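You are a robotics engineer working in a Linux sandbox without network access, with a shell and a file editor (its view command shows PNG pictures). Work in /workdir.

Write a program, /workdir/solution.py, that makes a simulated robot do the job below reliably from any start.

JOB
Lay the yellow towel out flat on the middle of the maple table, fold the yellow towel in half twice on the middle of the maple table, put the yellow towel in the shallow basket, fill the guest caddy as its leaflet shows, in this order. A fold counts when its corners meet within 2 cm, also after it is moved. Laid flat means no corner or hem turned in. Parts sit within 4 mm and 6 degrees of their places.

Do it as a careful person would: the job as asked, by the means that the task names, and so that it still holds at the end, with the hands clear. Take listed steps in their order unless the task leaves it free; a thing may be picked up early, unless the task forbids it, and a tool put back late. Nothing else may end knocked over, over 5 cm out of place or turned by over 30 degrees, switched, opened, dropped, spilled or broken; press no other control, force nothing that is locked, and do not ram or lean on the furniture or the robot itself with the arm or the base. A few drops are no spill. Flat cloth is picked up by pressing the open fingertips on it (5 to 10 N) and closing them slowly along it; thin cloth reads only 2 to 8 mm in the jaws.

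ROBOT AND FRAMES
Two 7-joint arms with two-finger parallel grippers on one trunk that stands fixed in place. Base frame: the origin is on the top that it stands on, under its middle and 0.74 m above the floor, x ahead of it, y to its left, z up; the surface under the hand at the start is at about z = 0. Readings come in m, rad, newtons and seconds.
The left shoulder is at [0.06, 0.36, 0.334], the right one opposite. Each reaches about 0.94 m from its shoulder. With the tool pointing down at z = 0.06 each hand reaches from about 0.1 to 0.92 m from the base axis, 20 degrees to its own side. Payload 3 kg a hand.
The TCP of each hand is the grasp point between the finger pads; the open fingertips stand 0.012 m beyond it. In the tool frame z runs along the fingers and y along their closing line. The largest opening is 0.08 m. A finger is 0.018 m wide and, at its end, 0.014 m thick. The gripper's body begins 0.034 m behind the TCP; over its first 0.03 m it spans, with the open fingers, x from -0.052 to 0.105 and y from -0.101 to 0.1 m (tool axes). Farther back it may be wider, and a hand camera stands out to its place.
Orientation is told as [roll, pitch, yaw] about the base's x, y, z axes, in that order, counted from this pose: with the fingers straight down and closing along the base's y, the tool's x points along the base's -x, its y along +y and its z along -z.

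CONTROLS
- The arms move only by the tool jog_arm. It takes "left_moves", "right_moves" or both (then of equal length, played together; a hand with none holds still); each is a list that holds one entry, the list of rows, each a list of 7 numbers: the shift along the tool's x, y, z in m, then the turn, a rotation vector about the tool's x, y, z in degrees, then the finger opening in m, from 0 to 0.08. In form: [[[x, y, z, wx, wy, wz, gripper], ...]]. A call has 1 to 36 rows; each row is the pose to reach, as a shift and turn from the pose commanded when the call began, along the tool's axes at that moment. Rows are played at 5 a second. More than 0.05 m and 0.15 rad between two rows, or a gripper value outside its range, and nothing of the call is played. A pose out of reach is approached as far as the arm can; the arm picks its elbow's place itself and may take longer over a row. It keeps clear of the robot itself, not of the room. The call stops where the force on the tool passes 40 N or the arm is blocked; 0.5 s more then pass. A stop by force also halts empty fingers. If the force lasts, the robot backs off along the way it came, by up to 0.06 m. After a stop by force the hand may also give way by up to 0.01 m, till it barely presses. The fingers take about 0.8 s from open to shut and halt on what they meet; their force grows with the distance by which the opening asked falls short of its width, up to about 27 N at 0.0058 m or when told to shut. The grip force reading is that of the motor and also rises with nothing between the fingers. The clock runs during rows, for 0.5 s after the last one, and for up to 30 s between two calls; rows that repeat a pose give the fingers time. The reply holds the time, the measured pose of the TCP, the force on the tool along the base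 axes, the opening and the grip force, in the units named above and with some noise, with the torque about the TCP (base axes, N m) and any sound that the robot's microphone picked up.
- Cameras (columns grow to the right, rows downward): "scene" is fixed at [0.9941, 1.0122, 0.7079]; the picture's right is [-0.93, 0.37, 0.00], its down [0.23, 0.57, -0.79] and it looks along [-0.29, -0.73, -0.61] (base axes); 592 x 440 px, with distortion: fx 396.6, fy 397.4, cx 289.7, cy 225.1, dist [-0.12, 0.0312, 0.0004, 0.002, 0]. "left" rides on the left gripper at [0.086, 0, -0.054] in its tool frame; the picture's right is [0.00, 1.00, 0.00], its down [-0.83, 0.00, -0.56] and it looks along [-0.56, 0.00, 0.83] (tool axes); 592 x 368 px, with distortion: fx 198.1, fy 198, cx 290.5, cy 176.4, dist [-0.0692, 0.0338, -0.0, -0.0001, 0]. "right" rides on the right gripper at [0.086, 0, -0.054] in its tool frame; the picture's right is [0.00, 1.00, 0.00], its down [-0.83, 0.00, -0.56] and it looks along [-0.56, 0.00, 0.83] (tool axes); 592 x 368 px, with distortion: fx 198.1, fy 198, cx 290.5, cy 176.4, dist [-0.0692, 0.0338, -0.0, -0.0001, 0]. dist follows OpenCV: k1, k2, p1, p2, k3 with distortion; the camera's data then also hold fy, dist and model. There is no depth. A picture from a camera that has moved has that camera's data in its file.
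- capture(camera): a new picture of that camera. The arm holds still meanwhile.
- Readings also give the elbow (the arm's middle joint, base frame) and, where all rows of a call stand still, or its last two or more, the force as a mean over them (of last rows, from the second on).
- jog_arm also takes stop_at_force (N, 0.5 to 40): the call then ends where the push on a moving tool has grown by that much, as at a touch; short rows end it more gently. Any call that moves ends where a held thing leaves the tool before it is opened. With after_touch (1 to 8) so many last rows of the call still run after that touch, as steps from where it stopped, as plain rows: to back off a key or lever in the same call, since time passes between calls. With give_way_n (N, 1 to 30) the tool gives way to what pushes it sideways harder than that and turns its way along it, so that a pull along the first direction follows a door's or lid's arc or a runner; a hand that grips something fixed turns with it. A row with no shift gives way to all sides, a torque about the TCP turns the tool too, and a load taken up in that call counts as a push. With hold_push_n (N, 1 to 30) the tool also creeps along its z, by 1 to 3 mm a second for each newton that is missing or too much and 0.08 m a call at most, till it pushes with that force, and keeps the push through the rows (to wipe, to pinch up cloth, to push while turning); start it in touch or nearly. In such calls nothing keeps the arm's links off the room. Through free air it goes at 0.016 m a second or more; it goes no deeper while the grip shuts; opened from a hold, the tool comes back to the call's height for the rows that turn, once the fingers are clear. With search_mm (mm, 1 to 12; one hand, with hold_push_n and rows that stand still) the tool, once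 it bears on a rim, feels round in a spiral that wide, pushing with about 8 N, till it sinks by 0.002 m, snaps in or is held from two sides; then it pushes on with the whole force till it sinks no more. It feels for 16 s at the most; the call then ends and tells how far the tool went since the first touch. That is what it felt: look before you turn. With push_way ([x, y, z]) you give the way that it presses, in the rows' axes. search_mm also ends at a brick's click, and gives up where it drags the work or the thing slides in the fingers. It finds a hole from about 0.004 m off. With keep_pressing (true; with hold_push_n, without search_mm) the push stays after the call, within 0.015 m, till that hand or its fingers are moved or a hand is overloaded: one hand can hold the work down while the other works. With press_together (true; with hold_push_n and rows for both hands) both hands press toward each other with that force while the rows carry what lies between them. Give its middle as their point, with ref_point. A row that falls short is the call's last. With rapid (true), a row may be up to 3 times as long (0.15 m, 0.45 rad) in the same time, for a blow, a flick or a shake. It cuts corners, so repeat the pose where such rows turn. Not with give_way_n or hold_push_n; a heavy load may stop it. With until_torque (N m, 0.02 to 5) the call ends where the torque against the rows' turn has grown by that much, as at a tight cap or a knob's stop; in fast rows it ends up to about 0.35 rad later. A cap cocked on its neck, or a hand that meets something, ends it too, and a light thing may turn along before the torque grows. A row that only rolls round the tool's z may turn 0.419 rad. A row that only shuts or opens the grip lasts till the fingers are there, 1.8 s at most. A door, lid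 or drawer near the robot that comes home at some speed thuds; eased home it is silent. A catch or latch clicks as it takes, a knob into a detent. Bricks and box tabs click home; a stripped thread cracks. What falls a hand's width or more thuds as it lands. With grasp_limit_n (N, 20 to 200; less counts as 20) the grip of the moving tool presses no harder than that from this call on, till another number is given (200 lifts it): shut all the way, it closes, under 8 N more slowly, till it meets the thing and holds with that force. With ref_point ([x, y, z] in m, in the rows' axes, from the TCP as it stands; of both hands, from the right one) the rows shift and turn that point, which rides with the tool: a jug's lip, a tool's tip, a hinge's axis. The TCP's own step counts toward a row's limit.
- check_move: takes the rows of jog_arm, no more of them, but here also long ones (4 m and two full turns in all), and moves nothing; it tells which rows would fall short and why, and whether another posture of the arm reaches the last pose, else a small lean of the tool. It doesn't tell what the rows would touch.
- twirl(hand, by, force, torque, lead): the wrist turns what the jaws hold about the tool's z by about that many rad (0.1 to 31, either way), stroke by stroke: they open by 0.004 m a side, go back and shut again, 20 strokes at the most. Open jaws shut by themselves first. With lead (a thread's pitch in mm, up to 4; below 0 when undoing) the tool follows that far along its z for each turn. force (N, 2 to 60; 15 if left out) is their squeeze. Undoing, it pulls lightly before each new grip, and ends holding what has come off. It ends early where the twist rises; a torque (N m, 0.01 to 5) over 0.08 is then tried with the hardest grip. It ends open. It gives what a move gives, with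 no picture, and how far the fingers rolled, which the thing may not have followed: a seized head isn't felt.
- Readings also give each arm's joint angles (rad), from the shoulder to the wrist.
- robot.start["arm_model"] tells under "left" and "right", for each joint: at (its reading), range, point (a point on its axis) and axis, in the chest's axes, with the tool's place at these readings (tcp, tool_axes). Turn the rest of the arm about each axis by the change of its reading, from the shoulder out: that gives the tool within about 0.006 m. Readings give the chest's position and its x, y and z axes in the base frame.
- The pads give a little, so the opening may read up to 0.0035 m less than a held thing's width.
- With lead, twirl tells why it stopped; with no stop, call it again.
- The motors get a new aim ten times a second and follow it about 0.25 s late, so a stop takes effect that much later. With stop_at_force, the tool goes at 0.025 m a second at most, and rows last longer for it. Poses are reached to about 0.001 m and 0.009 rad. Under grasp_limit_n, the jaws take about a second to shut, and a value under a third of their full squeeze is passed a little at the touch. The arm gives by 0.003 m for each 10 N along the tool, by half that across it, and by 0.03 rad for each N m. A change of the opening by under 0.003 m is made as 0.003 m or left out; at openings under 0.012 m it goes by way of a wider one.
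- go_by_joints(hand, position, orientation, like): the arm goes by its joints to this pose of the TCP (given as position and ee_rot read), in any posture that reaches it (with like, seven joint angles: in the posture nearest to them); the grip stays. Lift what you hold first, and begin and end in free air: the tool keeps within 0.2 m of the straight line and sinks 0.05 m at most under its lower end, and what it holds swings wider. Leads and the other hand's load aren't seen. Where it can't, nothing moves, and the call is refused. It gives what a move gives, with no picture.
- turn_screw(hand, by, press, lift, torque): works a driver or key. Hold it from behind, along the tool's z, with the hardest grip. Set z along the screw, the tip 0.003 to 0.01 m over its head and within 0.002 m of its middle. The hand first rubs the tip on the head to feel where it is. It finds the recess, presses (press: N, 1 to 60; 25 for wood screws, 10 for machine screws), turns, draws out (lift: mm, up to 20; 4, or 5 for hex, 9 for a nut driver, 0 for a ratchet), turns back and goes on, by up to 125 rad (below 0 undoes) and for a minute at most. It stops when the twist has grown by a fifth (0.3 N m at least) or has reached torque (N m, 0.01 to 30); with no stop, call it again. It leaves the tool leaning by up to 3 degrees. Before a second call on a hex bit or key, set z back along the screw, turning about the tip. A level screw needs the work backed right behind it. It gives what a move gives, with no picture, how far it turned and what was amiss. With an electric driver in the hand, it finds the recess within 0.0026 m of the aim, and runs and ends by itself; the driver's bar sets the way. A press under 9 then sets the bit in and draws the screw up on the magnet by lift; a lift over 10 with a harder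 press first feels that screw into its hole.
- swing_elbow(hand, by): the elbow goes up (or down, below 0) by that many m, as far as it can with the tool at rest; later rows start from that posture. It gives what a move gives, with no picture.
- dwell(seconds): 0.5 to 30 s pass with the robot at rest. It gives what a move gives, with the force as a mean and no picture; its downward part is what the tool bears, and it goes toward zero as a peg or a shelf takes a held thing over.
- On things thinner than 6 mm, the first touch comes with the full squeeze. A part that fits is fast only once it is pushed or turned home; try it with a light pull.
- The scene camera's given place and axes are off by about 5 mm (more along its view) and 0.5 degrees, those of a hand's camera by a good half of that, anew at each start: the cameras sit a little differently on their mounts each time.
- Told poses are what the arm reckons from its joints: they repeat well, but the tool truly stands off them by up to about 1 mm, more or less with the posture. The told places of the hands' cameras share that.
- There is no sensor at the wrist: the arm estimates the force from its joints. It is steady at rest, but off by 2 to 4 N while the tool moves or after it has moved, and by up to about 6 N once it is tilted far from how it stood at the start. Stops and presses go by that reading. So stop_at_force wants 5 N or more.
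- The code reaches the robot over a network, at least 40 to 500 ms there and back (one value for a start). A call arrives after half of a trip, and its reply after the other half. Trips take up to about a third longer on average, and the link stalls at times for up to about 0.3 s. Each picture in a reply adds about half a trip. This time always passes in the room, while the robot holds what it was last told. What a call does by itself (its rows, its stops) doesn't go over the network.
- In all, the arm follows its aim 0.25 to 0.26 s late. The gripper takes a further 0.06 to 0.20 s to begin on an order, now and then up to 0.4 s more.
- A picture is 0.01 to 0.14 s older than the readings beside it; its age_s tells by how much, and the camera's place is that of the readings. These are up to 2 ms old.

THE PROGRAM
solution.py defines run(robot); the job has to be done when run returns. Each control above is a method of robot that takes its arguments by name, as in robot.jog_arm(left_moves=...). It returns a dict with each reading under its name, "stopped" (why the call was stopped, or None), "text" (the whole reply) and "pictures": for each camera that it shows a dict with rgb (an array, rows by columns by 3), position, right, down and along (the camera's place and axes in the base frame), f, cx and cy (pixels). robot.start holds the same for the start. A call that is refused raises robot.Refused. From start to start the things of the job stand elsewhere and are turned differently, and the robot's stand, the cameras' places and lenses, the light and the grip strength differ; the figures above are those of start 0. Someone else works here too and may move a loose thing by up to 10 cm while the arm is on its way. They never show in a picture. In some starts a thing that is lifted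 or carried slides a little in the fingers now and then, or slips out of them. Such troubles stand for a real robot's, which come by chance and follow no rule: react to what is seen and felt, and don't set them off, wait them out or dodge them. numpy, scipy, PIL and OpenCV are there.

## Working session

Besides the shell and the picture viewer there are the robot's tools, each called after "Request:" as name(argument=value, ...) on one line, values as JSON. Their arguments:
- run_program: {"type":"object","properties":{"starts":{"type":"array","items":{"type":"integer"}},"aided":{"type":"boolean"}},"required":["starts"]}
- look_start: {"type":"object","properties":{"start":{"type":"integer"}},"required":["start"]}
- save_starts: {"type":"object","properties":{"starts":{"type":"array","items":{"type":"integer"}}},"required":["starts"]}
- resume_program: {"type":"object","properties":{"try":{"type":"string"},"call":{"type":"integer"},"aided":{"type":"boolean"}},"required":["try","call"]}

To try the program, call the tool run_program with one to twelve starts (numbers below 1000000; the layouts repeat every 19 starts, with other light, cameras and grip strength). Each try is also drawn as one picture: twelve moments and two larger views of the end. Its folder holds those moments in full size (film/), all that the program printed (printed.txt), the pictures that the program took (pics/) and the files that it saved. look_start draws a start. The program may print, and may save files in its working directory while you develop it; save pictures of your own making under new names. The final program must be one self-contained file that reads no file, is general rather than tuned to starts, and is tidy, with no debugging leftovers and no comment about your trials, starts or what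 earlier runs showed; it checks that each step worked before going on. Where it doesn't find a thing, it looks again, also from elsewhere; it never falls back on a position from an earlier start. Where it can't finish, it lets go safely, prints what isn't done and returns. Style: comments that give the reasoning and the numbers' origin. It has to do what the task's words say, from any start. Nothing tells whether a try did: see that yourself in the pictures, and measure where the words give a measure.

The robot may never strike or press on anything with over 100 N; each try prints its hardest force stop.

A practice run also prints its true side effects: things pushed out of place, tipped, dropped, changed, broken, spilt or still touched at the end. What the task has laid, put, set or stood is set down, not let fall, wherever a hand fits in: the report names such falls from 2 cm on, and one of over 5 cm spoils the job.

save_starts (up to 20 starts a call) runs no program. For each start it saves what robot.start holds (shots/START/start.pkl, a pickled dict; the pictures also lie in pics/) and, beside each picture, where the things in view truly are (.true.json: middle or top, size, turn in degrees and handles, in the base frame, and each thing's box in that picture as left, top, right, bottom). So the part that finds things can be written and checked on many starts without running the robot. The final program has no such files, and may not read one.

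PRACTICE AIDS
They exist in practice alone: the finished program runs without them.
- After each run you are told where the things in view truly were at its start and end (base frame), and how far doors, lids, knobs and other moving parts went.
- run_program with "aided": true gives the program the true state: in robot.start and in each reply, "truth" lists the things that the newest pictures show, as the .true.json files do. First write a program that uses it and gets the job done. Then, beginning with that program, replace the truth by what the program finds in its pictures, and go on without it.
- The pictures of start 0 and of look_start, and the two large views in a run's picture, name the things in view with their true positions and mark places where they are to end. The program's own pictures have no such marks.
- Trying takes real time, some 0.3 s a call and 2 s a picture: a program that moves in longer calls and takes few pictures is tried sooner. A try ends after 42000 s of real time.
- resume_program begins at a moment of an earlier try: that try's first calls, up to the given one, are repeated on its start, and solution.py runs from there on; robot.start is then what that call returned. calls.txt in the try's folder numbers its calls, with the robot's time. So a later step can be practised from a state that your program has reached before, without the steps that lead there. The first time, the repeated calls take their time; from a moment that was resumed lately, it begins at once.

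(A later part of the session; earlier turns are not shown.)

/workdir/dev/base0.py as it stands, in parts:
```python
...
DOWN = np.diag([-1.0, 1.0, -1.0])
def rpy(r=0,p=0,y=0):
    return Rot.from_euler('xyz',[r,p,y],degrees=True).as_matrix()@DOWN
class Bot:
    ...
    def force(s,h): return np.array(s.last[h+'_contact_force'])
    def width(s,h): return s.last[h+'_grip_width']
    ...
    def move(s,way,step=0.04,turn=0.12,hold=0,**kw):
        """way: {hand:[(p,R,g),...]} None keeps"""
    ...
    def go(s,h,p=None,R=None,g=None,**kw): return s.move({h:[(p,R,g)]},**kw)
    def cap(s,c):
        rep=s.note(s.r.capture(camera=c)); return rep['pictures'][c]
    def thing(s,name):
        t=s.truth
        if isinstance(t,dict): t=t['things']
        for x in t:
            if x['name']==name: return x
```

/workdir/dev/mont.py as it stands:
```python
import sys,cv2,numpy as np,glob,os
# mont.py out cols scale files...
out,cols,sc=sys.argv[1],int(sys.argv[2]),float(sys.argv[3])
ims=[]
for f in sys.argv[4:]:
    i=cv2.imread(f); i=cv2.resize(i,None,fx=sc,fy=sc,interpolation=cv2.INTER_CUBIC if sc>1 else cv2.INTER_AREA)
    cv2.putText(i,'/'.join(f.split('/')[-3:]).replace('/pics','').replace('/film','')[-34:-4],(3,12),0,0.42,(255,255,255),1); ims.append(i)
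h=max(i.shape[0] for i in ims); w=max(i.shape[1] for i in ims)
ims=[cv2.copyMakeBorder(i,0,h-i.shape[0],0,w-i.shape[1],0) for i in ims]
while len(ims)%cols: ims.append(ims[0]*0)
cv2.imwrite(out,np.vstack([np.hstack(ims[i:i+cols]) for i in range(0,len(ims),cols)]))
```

View /workdir/v/a.png

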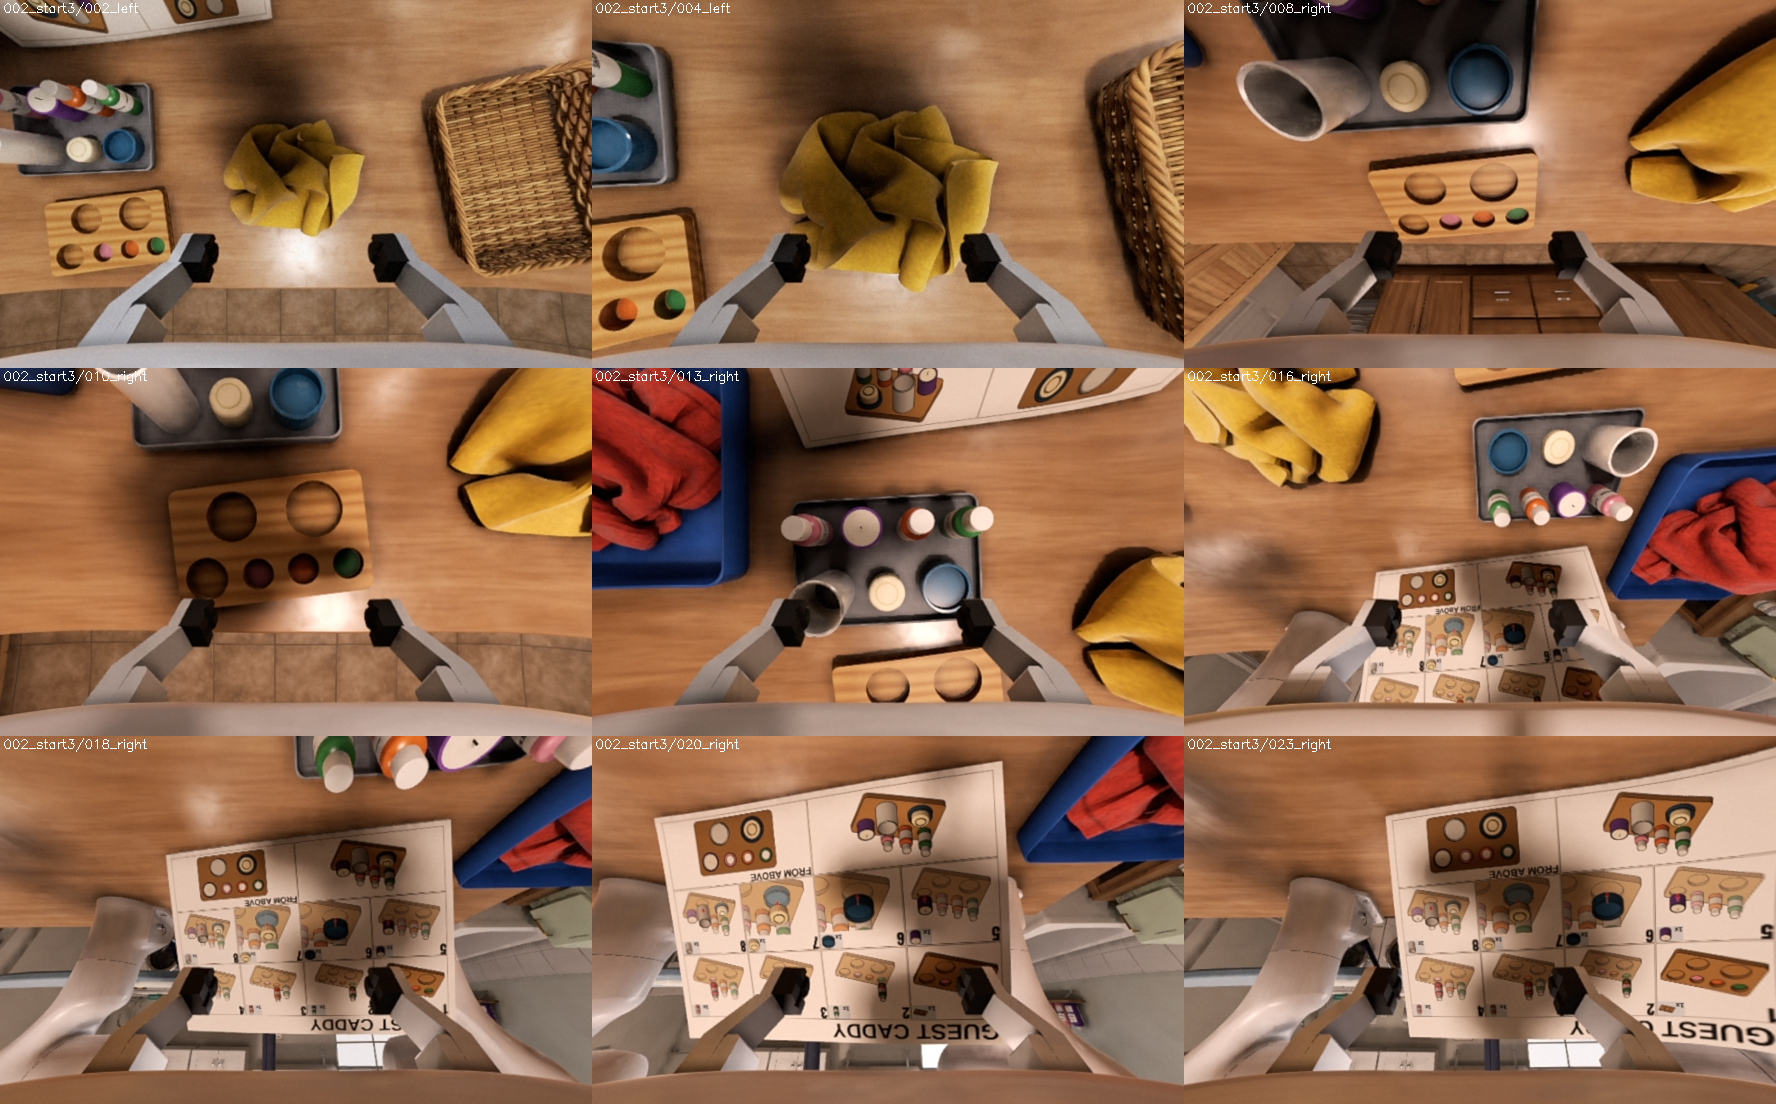

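View /workdir/v/b.png

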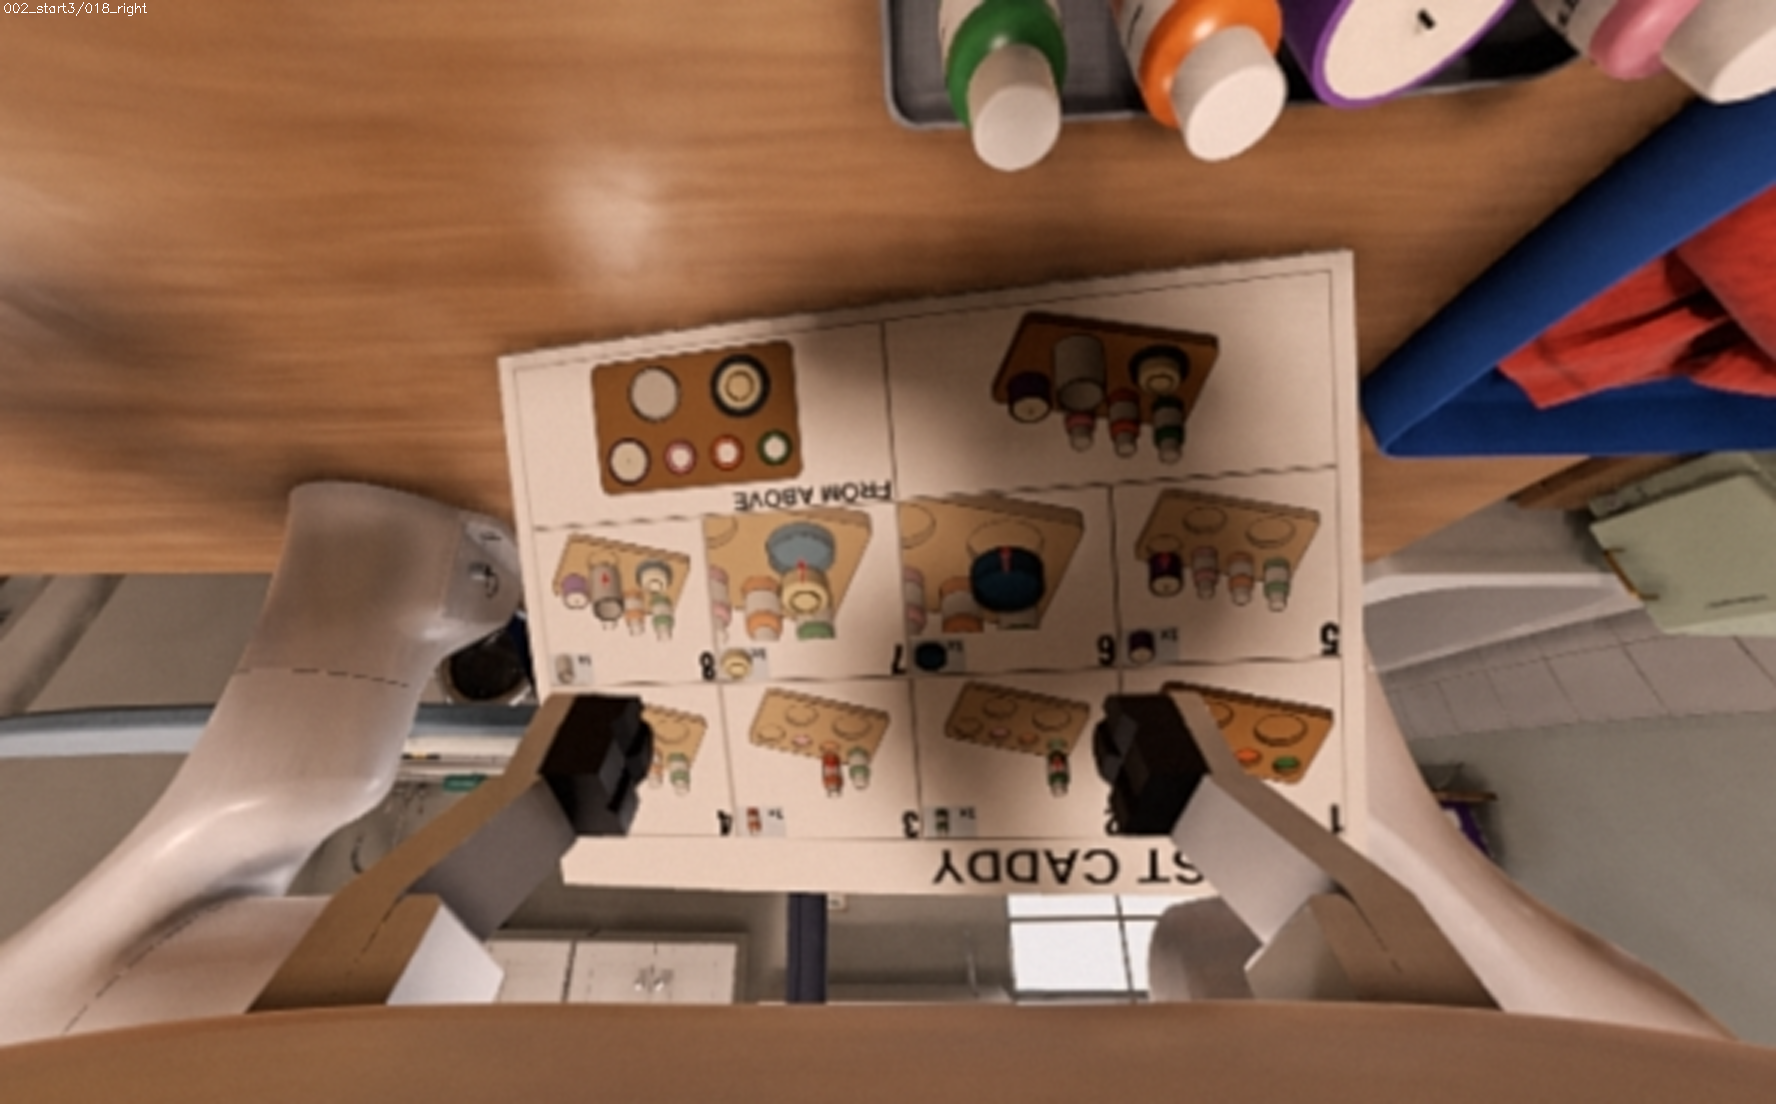

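```bash
cd /workdir; cat > dev/e2.py <<'EOF'
def tw(b,tag=''):
    t=b.thing('yellow towel')
    print(tag,'t=%.1f'%b.last['time'],'wall %.0f'%(time.time()-T0),t and (t['own_corners'],t['lies_open'],t['top_z']),'w',b.width('left'),b.width('right'),'F',b.force('left'),b.force('right'),flush=True)
def run(robot):
    global T0; T0=time.time()
    b=Bot(robot)
    t=b.thing('yellow towel'); c=np.array(t['own_corners'])
    b.go('left',[c[2][0]+0.03,c[2][1]+0.02,0.10],rpy(0,34,0)); b.cap('left'); tw(b)
    p=c[2]+[0.008,0.008,0]
    b.move({'left':[([p[0],p[1],0.10],rpy(0,0,0),0.04),([p[0],p[1],0.038],None,0.04)]},step=0.02); b.cap('left'); tw(b)
    b.go('left',g=0.0); b.cap('left');tw(b)
    b.go('left',[p[0],p[1],0.25],step=0.03); b.cap('left');tw(b)
    b.go('left',[p[0],p[1],0.50],step=0.03); b.cap('scene');tw(b)
    b.move({'right':[([0.5,p[1]-0.35,0.3],rpy(0,0,90)),([0.5,p[1]-0.25,0.25],rpy(56,0,0)@DOWN@rpy(0,0,90))]}); b.cap('right'); tw(b)
    print(b.last['text'])
    for a in (30,60,90,120,150):
        b.go('left',None,rpy(0,0,a)); b.cap('right'); tw(b)
EOF
cat dev/base0.py dev/e2.py > solution.py
```

```text
(no output)
```

Request:
run_program(starts=[3], aided=true)

```text
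start 3: the program ran to its end; ended at 27 s after 22 calls; force stops 0; side effects: none; picture: runs/003_start3/film.png
truly, at the start (base frame, m): yellow towel middle [0.537, 0.179, 0.022], its own corners [[0.521, 0.118, 0.003], [0.447, 0.237, 0.004], [0.51, 0.242, 0.041], [0.593, 0.085, 0.003]], 29% lying open; middle of the maple table top [0.46, 0.18, 0.0], turned 90.0 degrees; towel basket top [0.534, 0.545, 0.008], turned 103.0 degrees; bamboo guest caddy middle [0.636, -0.131, 0.008], turned -83.0 degrees; mini shampoo middle [0.419, -0.094, 0.043], turned 93.0 degrees; mini lotion middle [0.427, -0.25, 0.043], turned 93.0 degrees; mini body wash middle [0.422, -0.144, 0.043], turned 93.0 degrees; votive candle middle [0.425, -0.197, 0.025], turned 93.0 degrees; round guest dish middle [0.49, -0.105, 0.015], turned 93.0 degrees; guest cup middle [0.497, -0.235, 0.039], turned 93.0 degrees; round guest soap middle [0.495, -0.172, 0.015], turned 93.0 degrees; gray toiletry tray middle [0.46, -0.17, 0.007], turned 93.0 degrees; guest caddy leaflet middle [0.198, -0.076, 0.133], turned 98.0 degrees; shallow basket middle [0.534, 0.545, 0.023], turned 103.0 degrees; red t-shirt middle [0.347, -0.461, 0.036], its own corners (two of the hem, then the upper outer ends) [[0.426, -0.457, 0.005], [0.354, -0.465, 0.005], [0.298, -0.363, 0.005], [0.402, -0.538, 0.005]], the middle of its top edge [0.263, -0.438, 0.009], 20% lying open; small wash tub middle [0.35, -0.452, 0.023], turned 90.0 degrees
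truly, at the end (base frame, m): yellow towel middle [0.5, 0.253, 0.025], its own corners [[0.569, 0.19, 0.004], [0.456, 0.169, 0.003], [0.387, 0.221, 0.003], [0.419, 0.287, 0.007]], 23% lying open; middle of the maple table top [0.46, 0.18, 0.0], turned 90.0 degrees; towel basket top [0.534, 0.545, 0.008], turned 103.0 degrees; bamboo guest caddy middle [0.636, -0.131, 0.008], turned -83.0 degrees; mini shampoo middle [0.419, -0.094, 0.043], turned 93.0 degrees; mini lotion middle [0.427, -0.25, 0.043], turned 93.0 degrees; mini body wash middle [0.422, -0.144, 0.043], turned 93.0 degrees; votive candle middle [0.425, -0.197, 0.025], turned 93.0 degrees; round guest dish middle [0.49, -0.105, 0.015], turned 93.0 degrees; guest cup middle [0.497, -0.235, 0.039], turned 93.0 degrees; round guest soap middle [0.495, -0.172, 0.015], turned 93.0 degrees; gray toiletry tray middle [0.46, -0.17, 0.007], turned 93.0 degrees; guest caddy leaflet middle [0.198, -0.076, 0.133], turned 98.0 degrees
.593, 0.085, 0.003]], 0.3, 0.071) w 0.04 0.08 F [-0.5 -0.7  1.6] [0.3 0.2 0. ]
 t=6.2 wall 21 ([[0.522, 0.118, 0.003], [0.444, 0.242, 0.003], [0.508, 0.25, 0.027], [0.593, 0.085, 0.003]], 0.3, 0.071) w 0.002 0.08 F [-0.2 -0.6  1. ] [0.2 0.1 0.1]
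 t=8.8 wall 37 ([[0.522, 0.118, 0.003], [0.419, 0.23, 0.003], [0.507, 0.249, 0.239], [0.593, 0.085, 0.003]], 0.25, 0.239) w 0.002 0.08 F [-0.6 -0.7  0.7] [0.2 0.2 0.2]
 t=11.5 wall 51 ([[0.554, 0.182, 0.003], [0.48, 0.189, 0.222], [0.507, 0.248, 0.489], [0.426, 0.282, 0.1]], 0.12, 0.489) w 0.002 0.08 F [-0.1  0.1 -1.5] [0.3 0.  0.3]
 t=17.0 wall 75 ([[0.566, 0.187, 0.003], [0.468, 0.192, 0.222], [0.507, 0.248, 0.489], [0.438, 0.282, 0.097]], 0.12, 0.489) w 0.002 0.08 F [-0.2  0.4 -1.4] [-1.1 -5.  -3.3]
time: 17.0
left_position: [0.5176, 0.2485, 0.5001]
left_ee_rot: [-0.002, -0.003, 0.003]
left_contact_force: [-0.2, 0.4, -1.4]
left_moment: [-0.18, -0.04, 0.01]
left_grip_width: 0.002
left_finger_force: 40.0
left_joint angles: [0.161, -0.279, 0.066, 1.944, 0.019, 1.473, 0.227]
left_elbow: [0.051, 0.3561, 0.66]
right_position: [0.5, 0.0006, 0.2502]
right_ee_rot: [-0.003, -0.974, 1.578]
right_contact_force: [-1.1, -5.0, -3.3]
right_moment: [0.51, -0.43, -0.45]
right_grip_width: 0.08
right_finger_force: 0.0
right_joint angles: [0.442, 0.094, 0.094, 2.316, 1.478, 0.789, -2.21]
right_elbow: [0.158, -0.305, 0.6408]
right joints allow a turn about the tool's z of: [4.189, -1.396]
chest position: [-0.0002, -0.0, 0.334]
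chest axes: [[1.0, 0.0, 0.0], [0.0, 1.0, 0.0], [0.0, 0.0, 1.0]]
 t=18.9 wall 84 ([[0.566, 0.187, 0.003], [0.504, 0.177, 0.225], [0.509, 0.243, 0.49], [0.432, 0.242, 0.095]], 0.11, 0.49) w 0.002 0.08 F [ 0.4 -1.   0.2] [-1.2 -4.8 -3.3]
 t=20.8 wall 92 ([[0.566, 0.187, 0.003], [0.517, 0.172, 0.226], [0.513, 0.238, 0.49], [0.433, 0.226, 0.091]], 0.11, 0.49) w 0.002 0.08 F [ 0.4 -0.6 -0.2] [-1.3 -5.  -3.3]
stopped stopped in row 2 (left hand): the held thing left the tool; the commanded pose is now the measured one
 t=22.0 wall 98 ([[0.569, 0.19, 0.004], [0.456, 0.169, 0.003], [0.387, 0.221, 0.003], [0.419, 0.287, 0.007]], 0.22, 0.08) w 0.0 0.08 F [ 0.4  0.3 -1.4] [-1.2 -5.  -3.3]
 t=24.6 wall 106 ([[0.569, 0.19, 0.004], [0.456, 0.169, 0.003], [0.387, 0.221, 0.003], [0.419, 0.287, 0.007]], 0.23, 0.08) w 0.0 0.08 F [-1.2  0.6 -0.2] [-1.3 -5.1 -3.5]
 t=26.5 wall 110 ([[0.569, 0.19, 0.004], [0.456, 0.169, 0.003], [0.387, 0.221, 0.003], [0.419, 0.287, 0.007]], 0.23, 0.08) w 0.0 0.08 F [-0.4  0.1 -0.1] [-1.  -4.6 -3.4]
```

```bash
cd /workdir; P=runs/003_start3/pics; python3 dev/mont.py v/a.png 3 1 $(ls $P/*.png | grep -v 000_); head -5 runs/003_start3/printed.txt
```

```text
 t=2.0 wall 5 ([[0.521, 0.118, 0.003], [0.447, 0.237, 0.004], [0.51, 0.242, 0.041], [0.593, 0.085, 0.003]], 0.29, 0.071) w 0.08 0.08 F [ 2.2 -1.1  2.4] [0.2 0.1 0.1]
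 t=4.7 wall 13 ([[0.521, 0.118, 0.003], [0.445, 0.239, 0.003], [0.507, 0.241, 0.029], [0.593, 0.085, 0.003]], 0.3, 0.071) w 0.04 0.08 F [-0.5 -0.7  1.6] [0.3 0.2 0. ]
 t=6.2 wall 21 ([[0.522, 0.118, 0.003], [0.444, 0.242, 0.003], [0.508, 0.25, 0.027], [0.593, 0.085, 0.003]], 0.3, 0.071) w 0.002 0.08 F [-0.2 -0.6  1. ] [0.2 0.1 0.1]
 t=8.8 wall 37 ([[0.522, 0.118, 0.003], [0.419, 0.23, 0.003], [0.507, 0.249, 0.239], [0.593, 0.085, 0.003]], 0.25, 0.239) w 0.002 0.08 F [-0.6 -0.7  0.7] [0.2 0.2 0.2]
 t=11.5 wall 51 ([[0.554, 0.182, 0.003], [0.48, 0.189, 0.222], [0.507, 0.248, 0.489], [0.426, 0.282, 0.1]], 0.12, 0.489) w 0.002 0.08 F [-0.1  0.1 -1.5] [0.3 0.  0.3]
```

View /workdir/v/a.png

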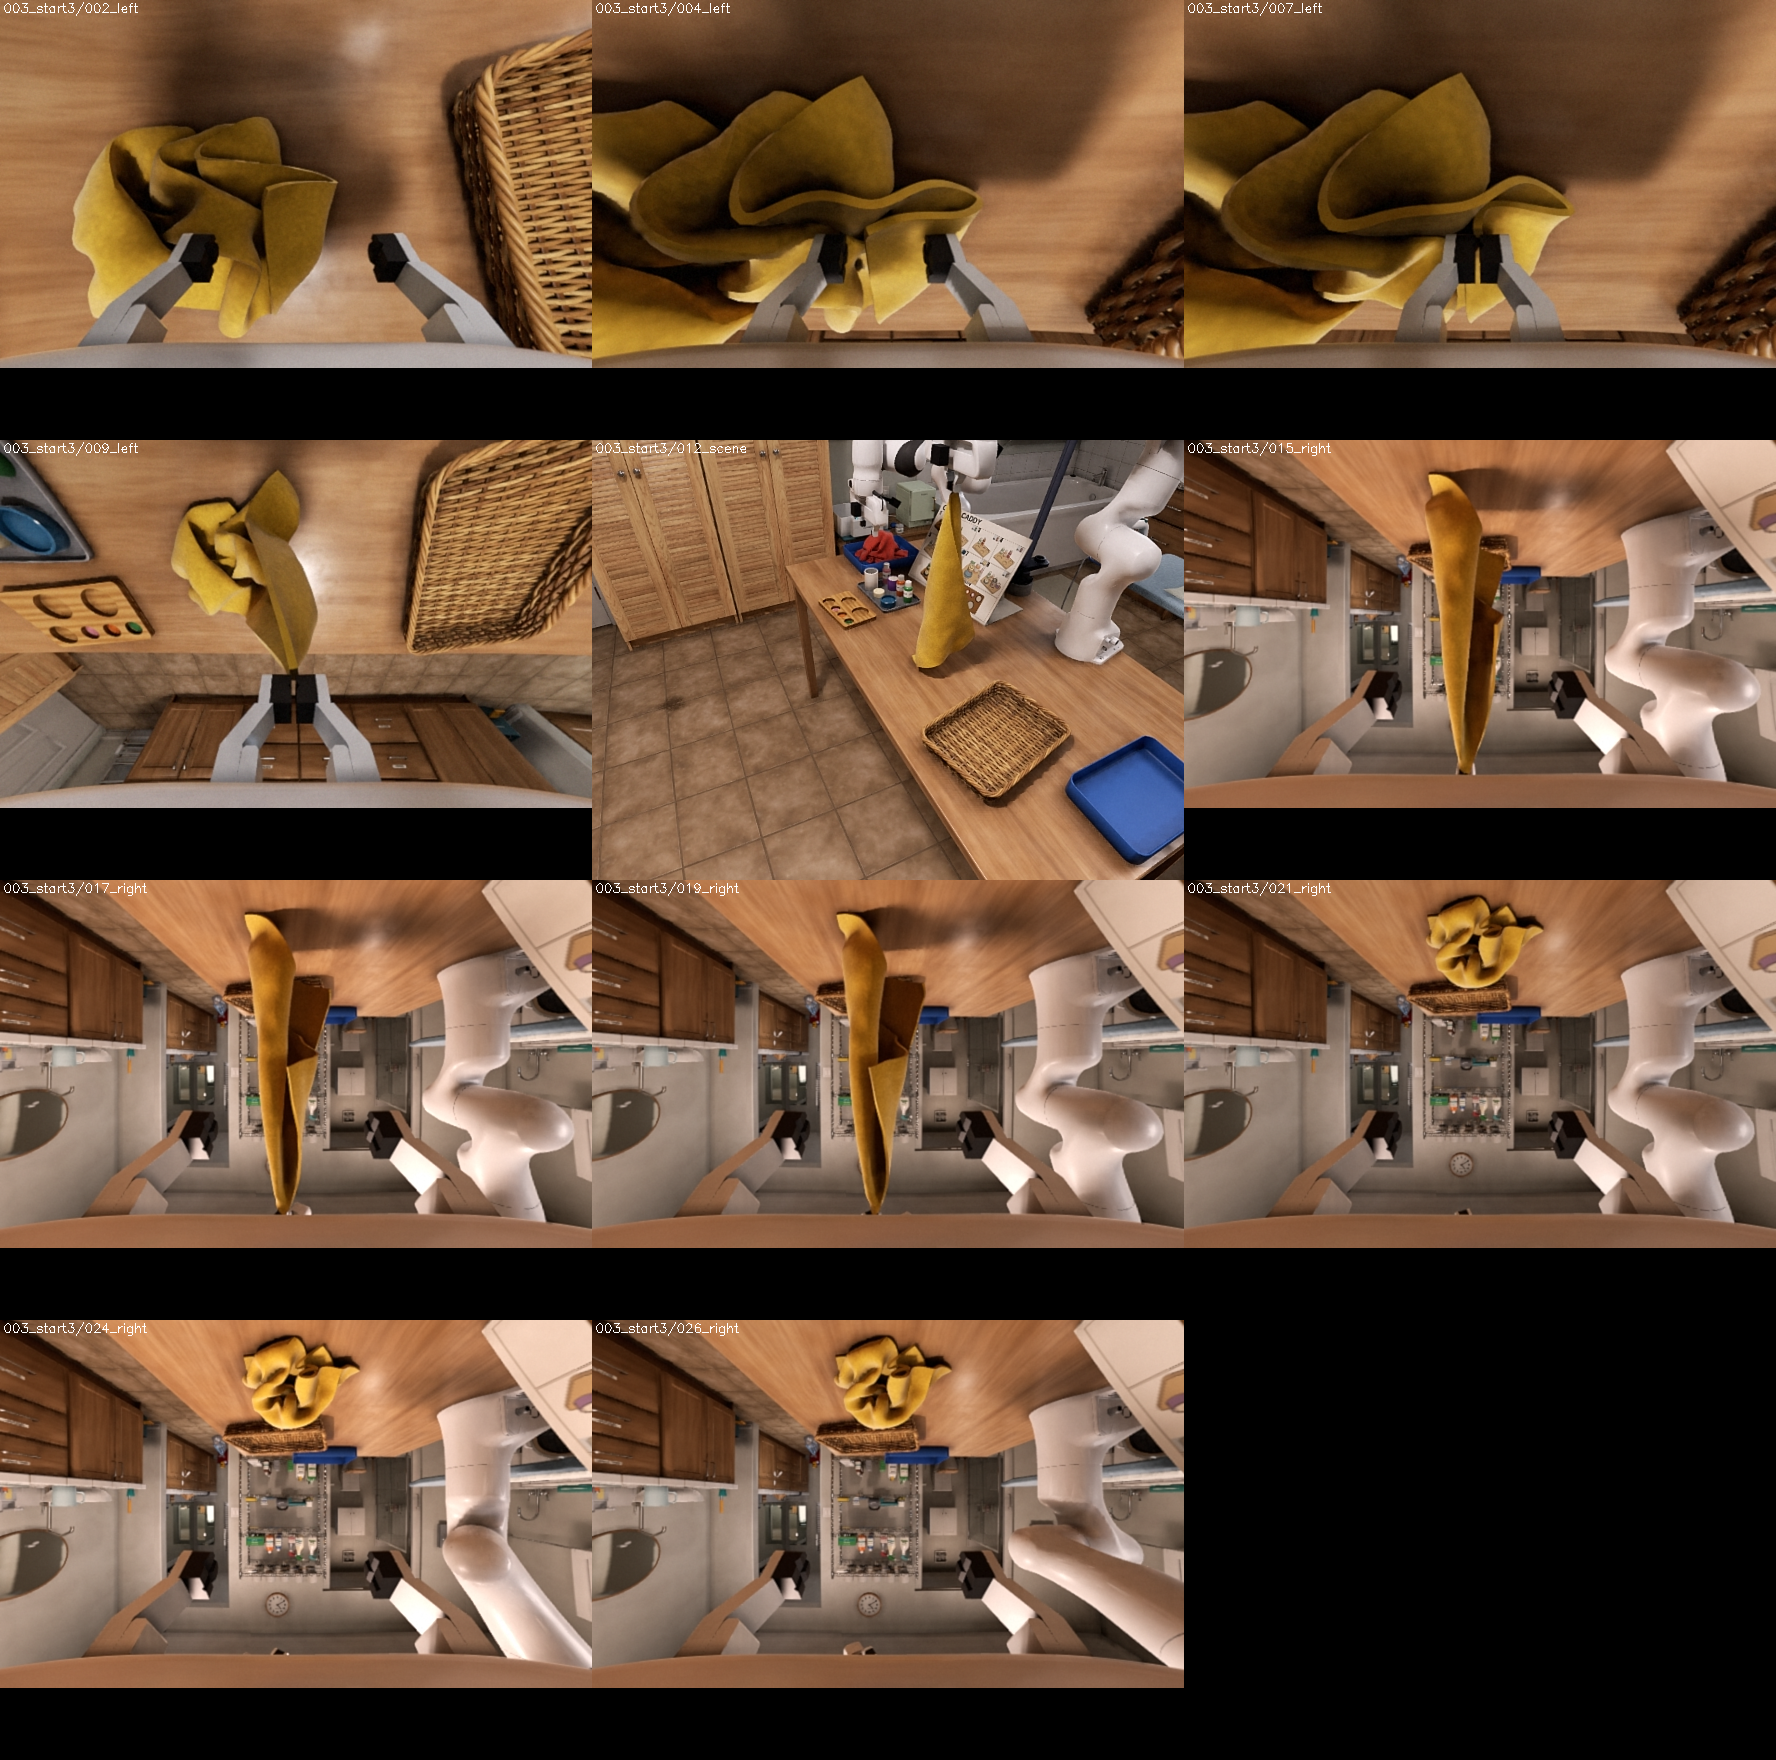

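```bash
cd /workdir; cat > dev/layouts.py <<'EOF'
import json,cv2,numpy as np
tiles=[]
for s in range(19):
    seen={}
    for c in ['scene','left','right']:
        for t in json.load(open(f'shots/{s}/pics/000_{c}.true.json'))['things']: seen[t['name']]=t
    S=300; im=np.full((270,450,3),255,np.uint8)
    P=lambda x,y:(int((y+0.65)*S),int((x+0.1)*S))
    cv2.line(im,P(0.74,-1),P(0.74,1),(0,0,0))
    for y in(-.36,.36): cv2.circle(im,P(0.06,y),30,(0,0,0)); cv2.circle(im,P(0.06,y),240,(200,200,200))
    ext={}
    for n,t in seen.items():
        if n in('shallow basket','gray toiletry tray','bamboo guest caddy','guest caddy leaflet','small wash tub'):
            b=cv2.boxPoints(((t['centre'][0],t['centre'][1]),tuple(t['size'][:2]),t['yaw']+(90 if n=='shallow basket' else 0)*0))
            if n=='shallow basket': b=cv2.boxPoints(((t['centre'][0],t['centre'][1]),tuple(t['size'][:2]),t['yaw']))
            ext[n]=b
            cv2.polylines(im,[np.array([P(*p) for p in b])],True,(0,0,200))
    y0=seen['middle of the maple table']['top'][1]
    lo=max(ext['gray toiletry tray'][:,1].max(),ext['bamboo guest caddy'][:,1].max()); hi=ext['shallow basket'][:,1].min()
    cv2.rectangle(im,P(0.31,(lo+hi)/2-.14),P(0.71,(lo+hi)/2+.14),(0,200,200),1)
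    cv2.putText(im,f'{s} w={hi-lo:.3f}',(3,15),0,0.5,0)
    lf=ext.get('guest caddy leaflet')
    print(s,y0,'lane %.3f %.3f w %.3f'%(lo,hi,hi-lo),'leaflet xmax,ymax',None if lf is None else lf.max(0).round(3))
    tiles.append(im)
tiles.append(tiles[0]*0)
cv2.imwrite('v/a.png',np.vstack([np.hstack(tiles[i:i+4]) for i in range(0,20,4)]))
EOF
python3 dev/layouts.py
```

```text
0 0.18 lane -0.002 0.320 w 0.322 leaflet xmax,ymax None
1 0.28 lane 0.119 0.381 w 0.262 leaflet xmax,ymax None
2 0.28 lane 0.038 0.463 w 0.425 leaflet xmax,ymax [0.341 0.256]
3 0.18 lane -0.024 0.396 w 0.420 leaflet xmax,ymax [0.323 0.145]
4 0.23 lane 0.010 0.430 w 0.420 leaflet xmax,ymax None
5 0.33 lane 0.158 0.449 w 0.291 leaflet xmax,ymax [0.312 0.275]
6 0.08 lane -0.160 0.231 w 0.391 leaflet xmax,ymax [0.354 0.067]
7 0.18 lane 0.029 0.309 w 0.280 leaflet xmax,ymax None
8 0.18 lane -0.070 0.269 w 0.339 leaflet xmax,ymax [0.332 0.174]
9 0.33 lane 0.101 0.446 w 0.344 leaflet xmax,ymax None
10 0.28 lane 0.105 0.448 w 0.343 leaflet xmax,ymax [0.333 0.222]
11 0.28 lane 0.029 0.511 w 0.482 leaflet xmax,ymax None
12 0.18 lane -0.066 0.377 w 0.443 leaflet xmax,ymax None
13 0.18 lane -0.032 0.287 w 0.320 leaflet xmax,ymax None
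14 0.28 lane 0.066 0.433 w 0.367 leaflet xmax,ymax [0.296 0.218]
15 -0.12 lane -0.336 0.021 w 0.357 leaflet xmax,ymax [ 0.335 -0.193]
16 0.28 lane 0.040 0.381 w 0.341 leaflet xmax,ymax [0.312 0.252]
17 0.18 lane -0.061 0.251 w 0.312 leaflet xmax,ymax None
18 0.18 lane -0.060 0.374 w 0.434 leaflet xmax,ymax None
```

View /workdir/v/a.png

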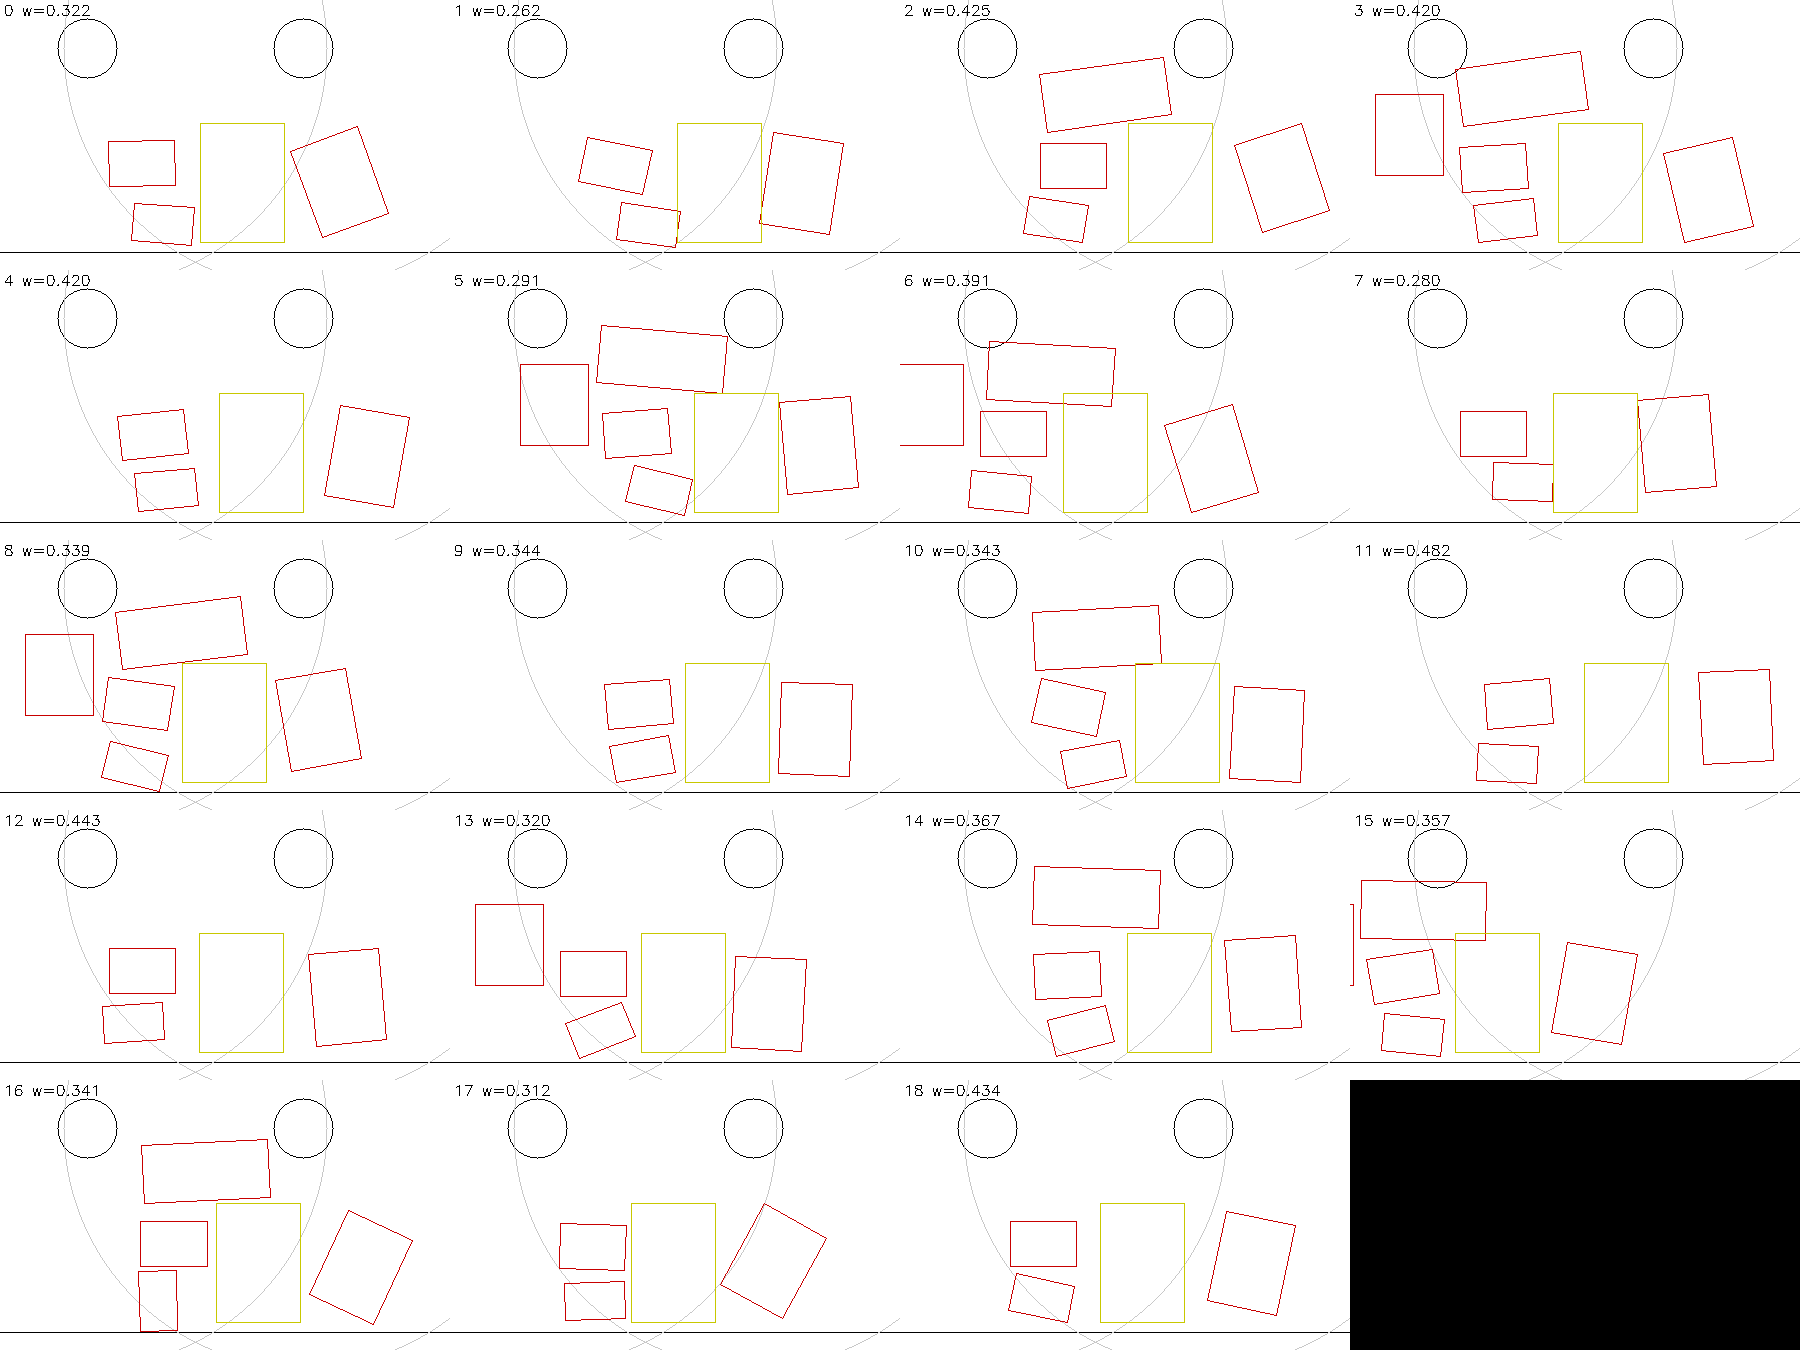

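Request:
save_starts(starts=[119,120,121,122,123,124,125,126,127,128,129,130,131,132,133,134,135,136,137,138])

```text
shots/119: start.pkl, pics/000_scene.true.json, pics/000_right.true.json, pics/000_left.true.json
shots/120: start.pkl, pics/000_scene.true.json, pics/000_right.true.json, pics/000_left.true.json
shots/121: start.pkl, pics/000_scene.true.json, pics/000_right.true.json, pics/000_left.true.json
shots/122: start.pkl, pics/000_scene.true.json, pics/000_right.true.json, pics/000_left.true.json
shots/123: start.pkl, pics/000_scene.true.json, pics/000_right.true.json, pics/000_left.true.json
shots/124: start.pkl, pics/000_scene.true.json, pics/000_right.true.json, pics/000_left.true.json
shots/125: start.pkl, pics/000_scene.true.json, pics/000_right.true.json, pics/000_left.true.json
shots/126: start.pkl, pics/000_scene.true.json, pics/000_right.true.json, pics/000_left.true.json
shots/127: start.pkl, pics/000_scene.true.json, pics/000_right.true.json, pics/000_left.true.json
shots/128: start.pkl, pics/000_scene.true.json, pics/000_right.true.json, pics/000_left.true.json
shots/129: start.pkl, pics/000_scene.true.json, pics/000_right.true.json, pics/000_left.true.json
shots/130: start.pkl, pics/000_scene.true.json, pics/000_right.true.json, pics/000_left.true.json
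shots/131: start.pkl, pics/000_scene.true.json, pics/000_right.true.json, pics/000_left.true.json
shots/132: start.pkl, pics/000_scene.true.json, pics/000_right.true.json, pics/000_left.true.json
shots/133: start.pkl, pics/000_scene.true.json, pics/000_right.true.json, pics/000_left.true.json
shots/134: start.pkl, pics/000_scene.true.json, pics/000_right.true.json, pics/000_left.true.json
shots/135: start.pkl, pics/000_scene.true.json, pics/000_right.true.json, pics/000_left.true.json
shots/136: start.pkl, pics/000_scene.true.json, pics/000_right.true.json, pics/000_left.true.json
shots/137: start.pkl, pics/000_scene.true.json, pics/000_right.true.json, pics/000_left.true.json
shots/138: start.pkl, pics/000_scene.true.json, pics/000_right.true.json, pics/000_left.true.json
```

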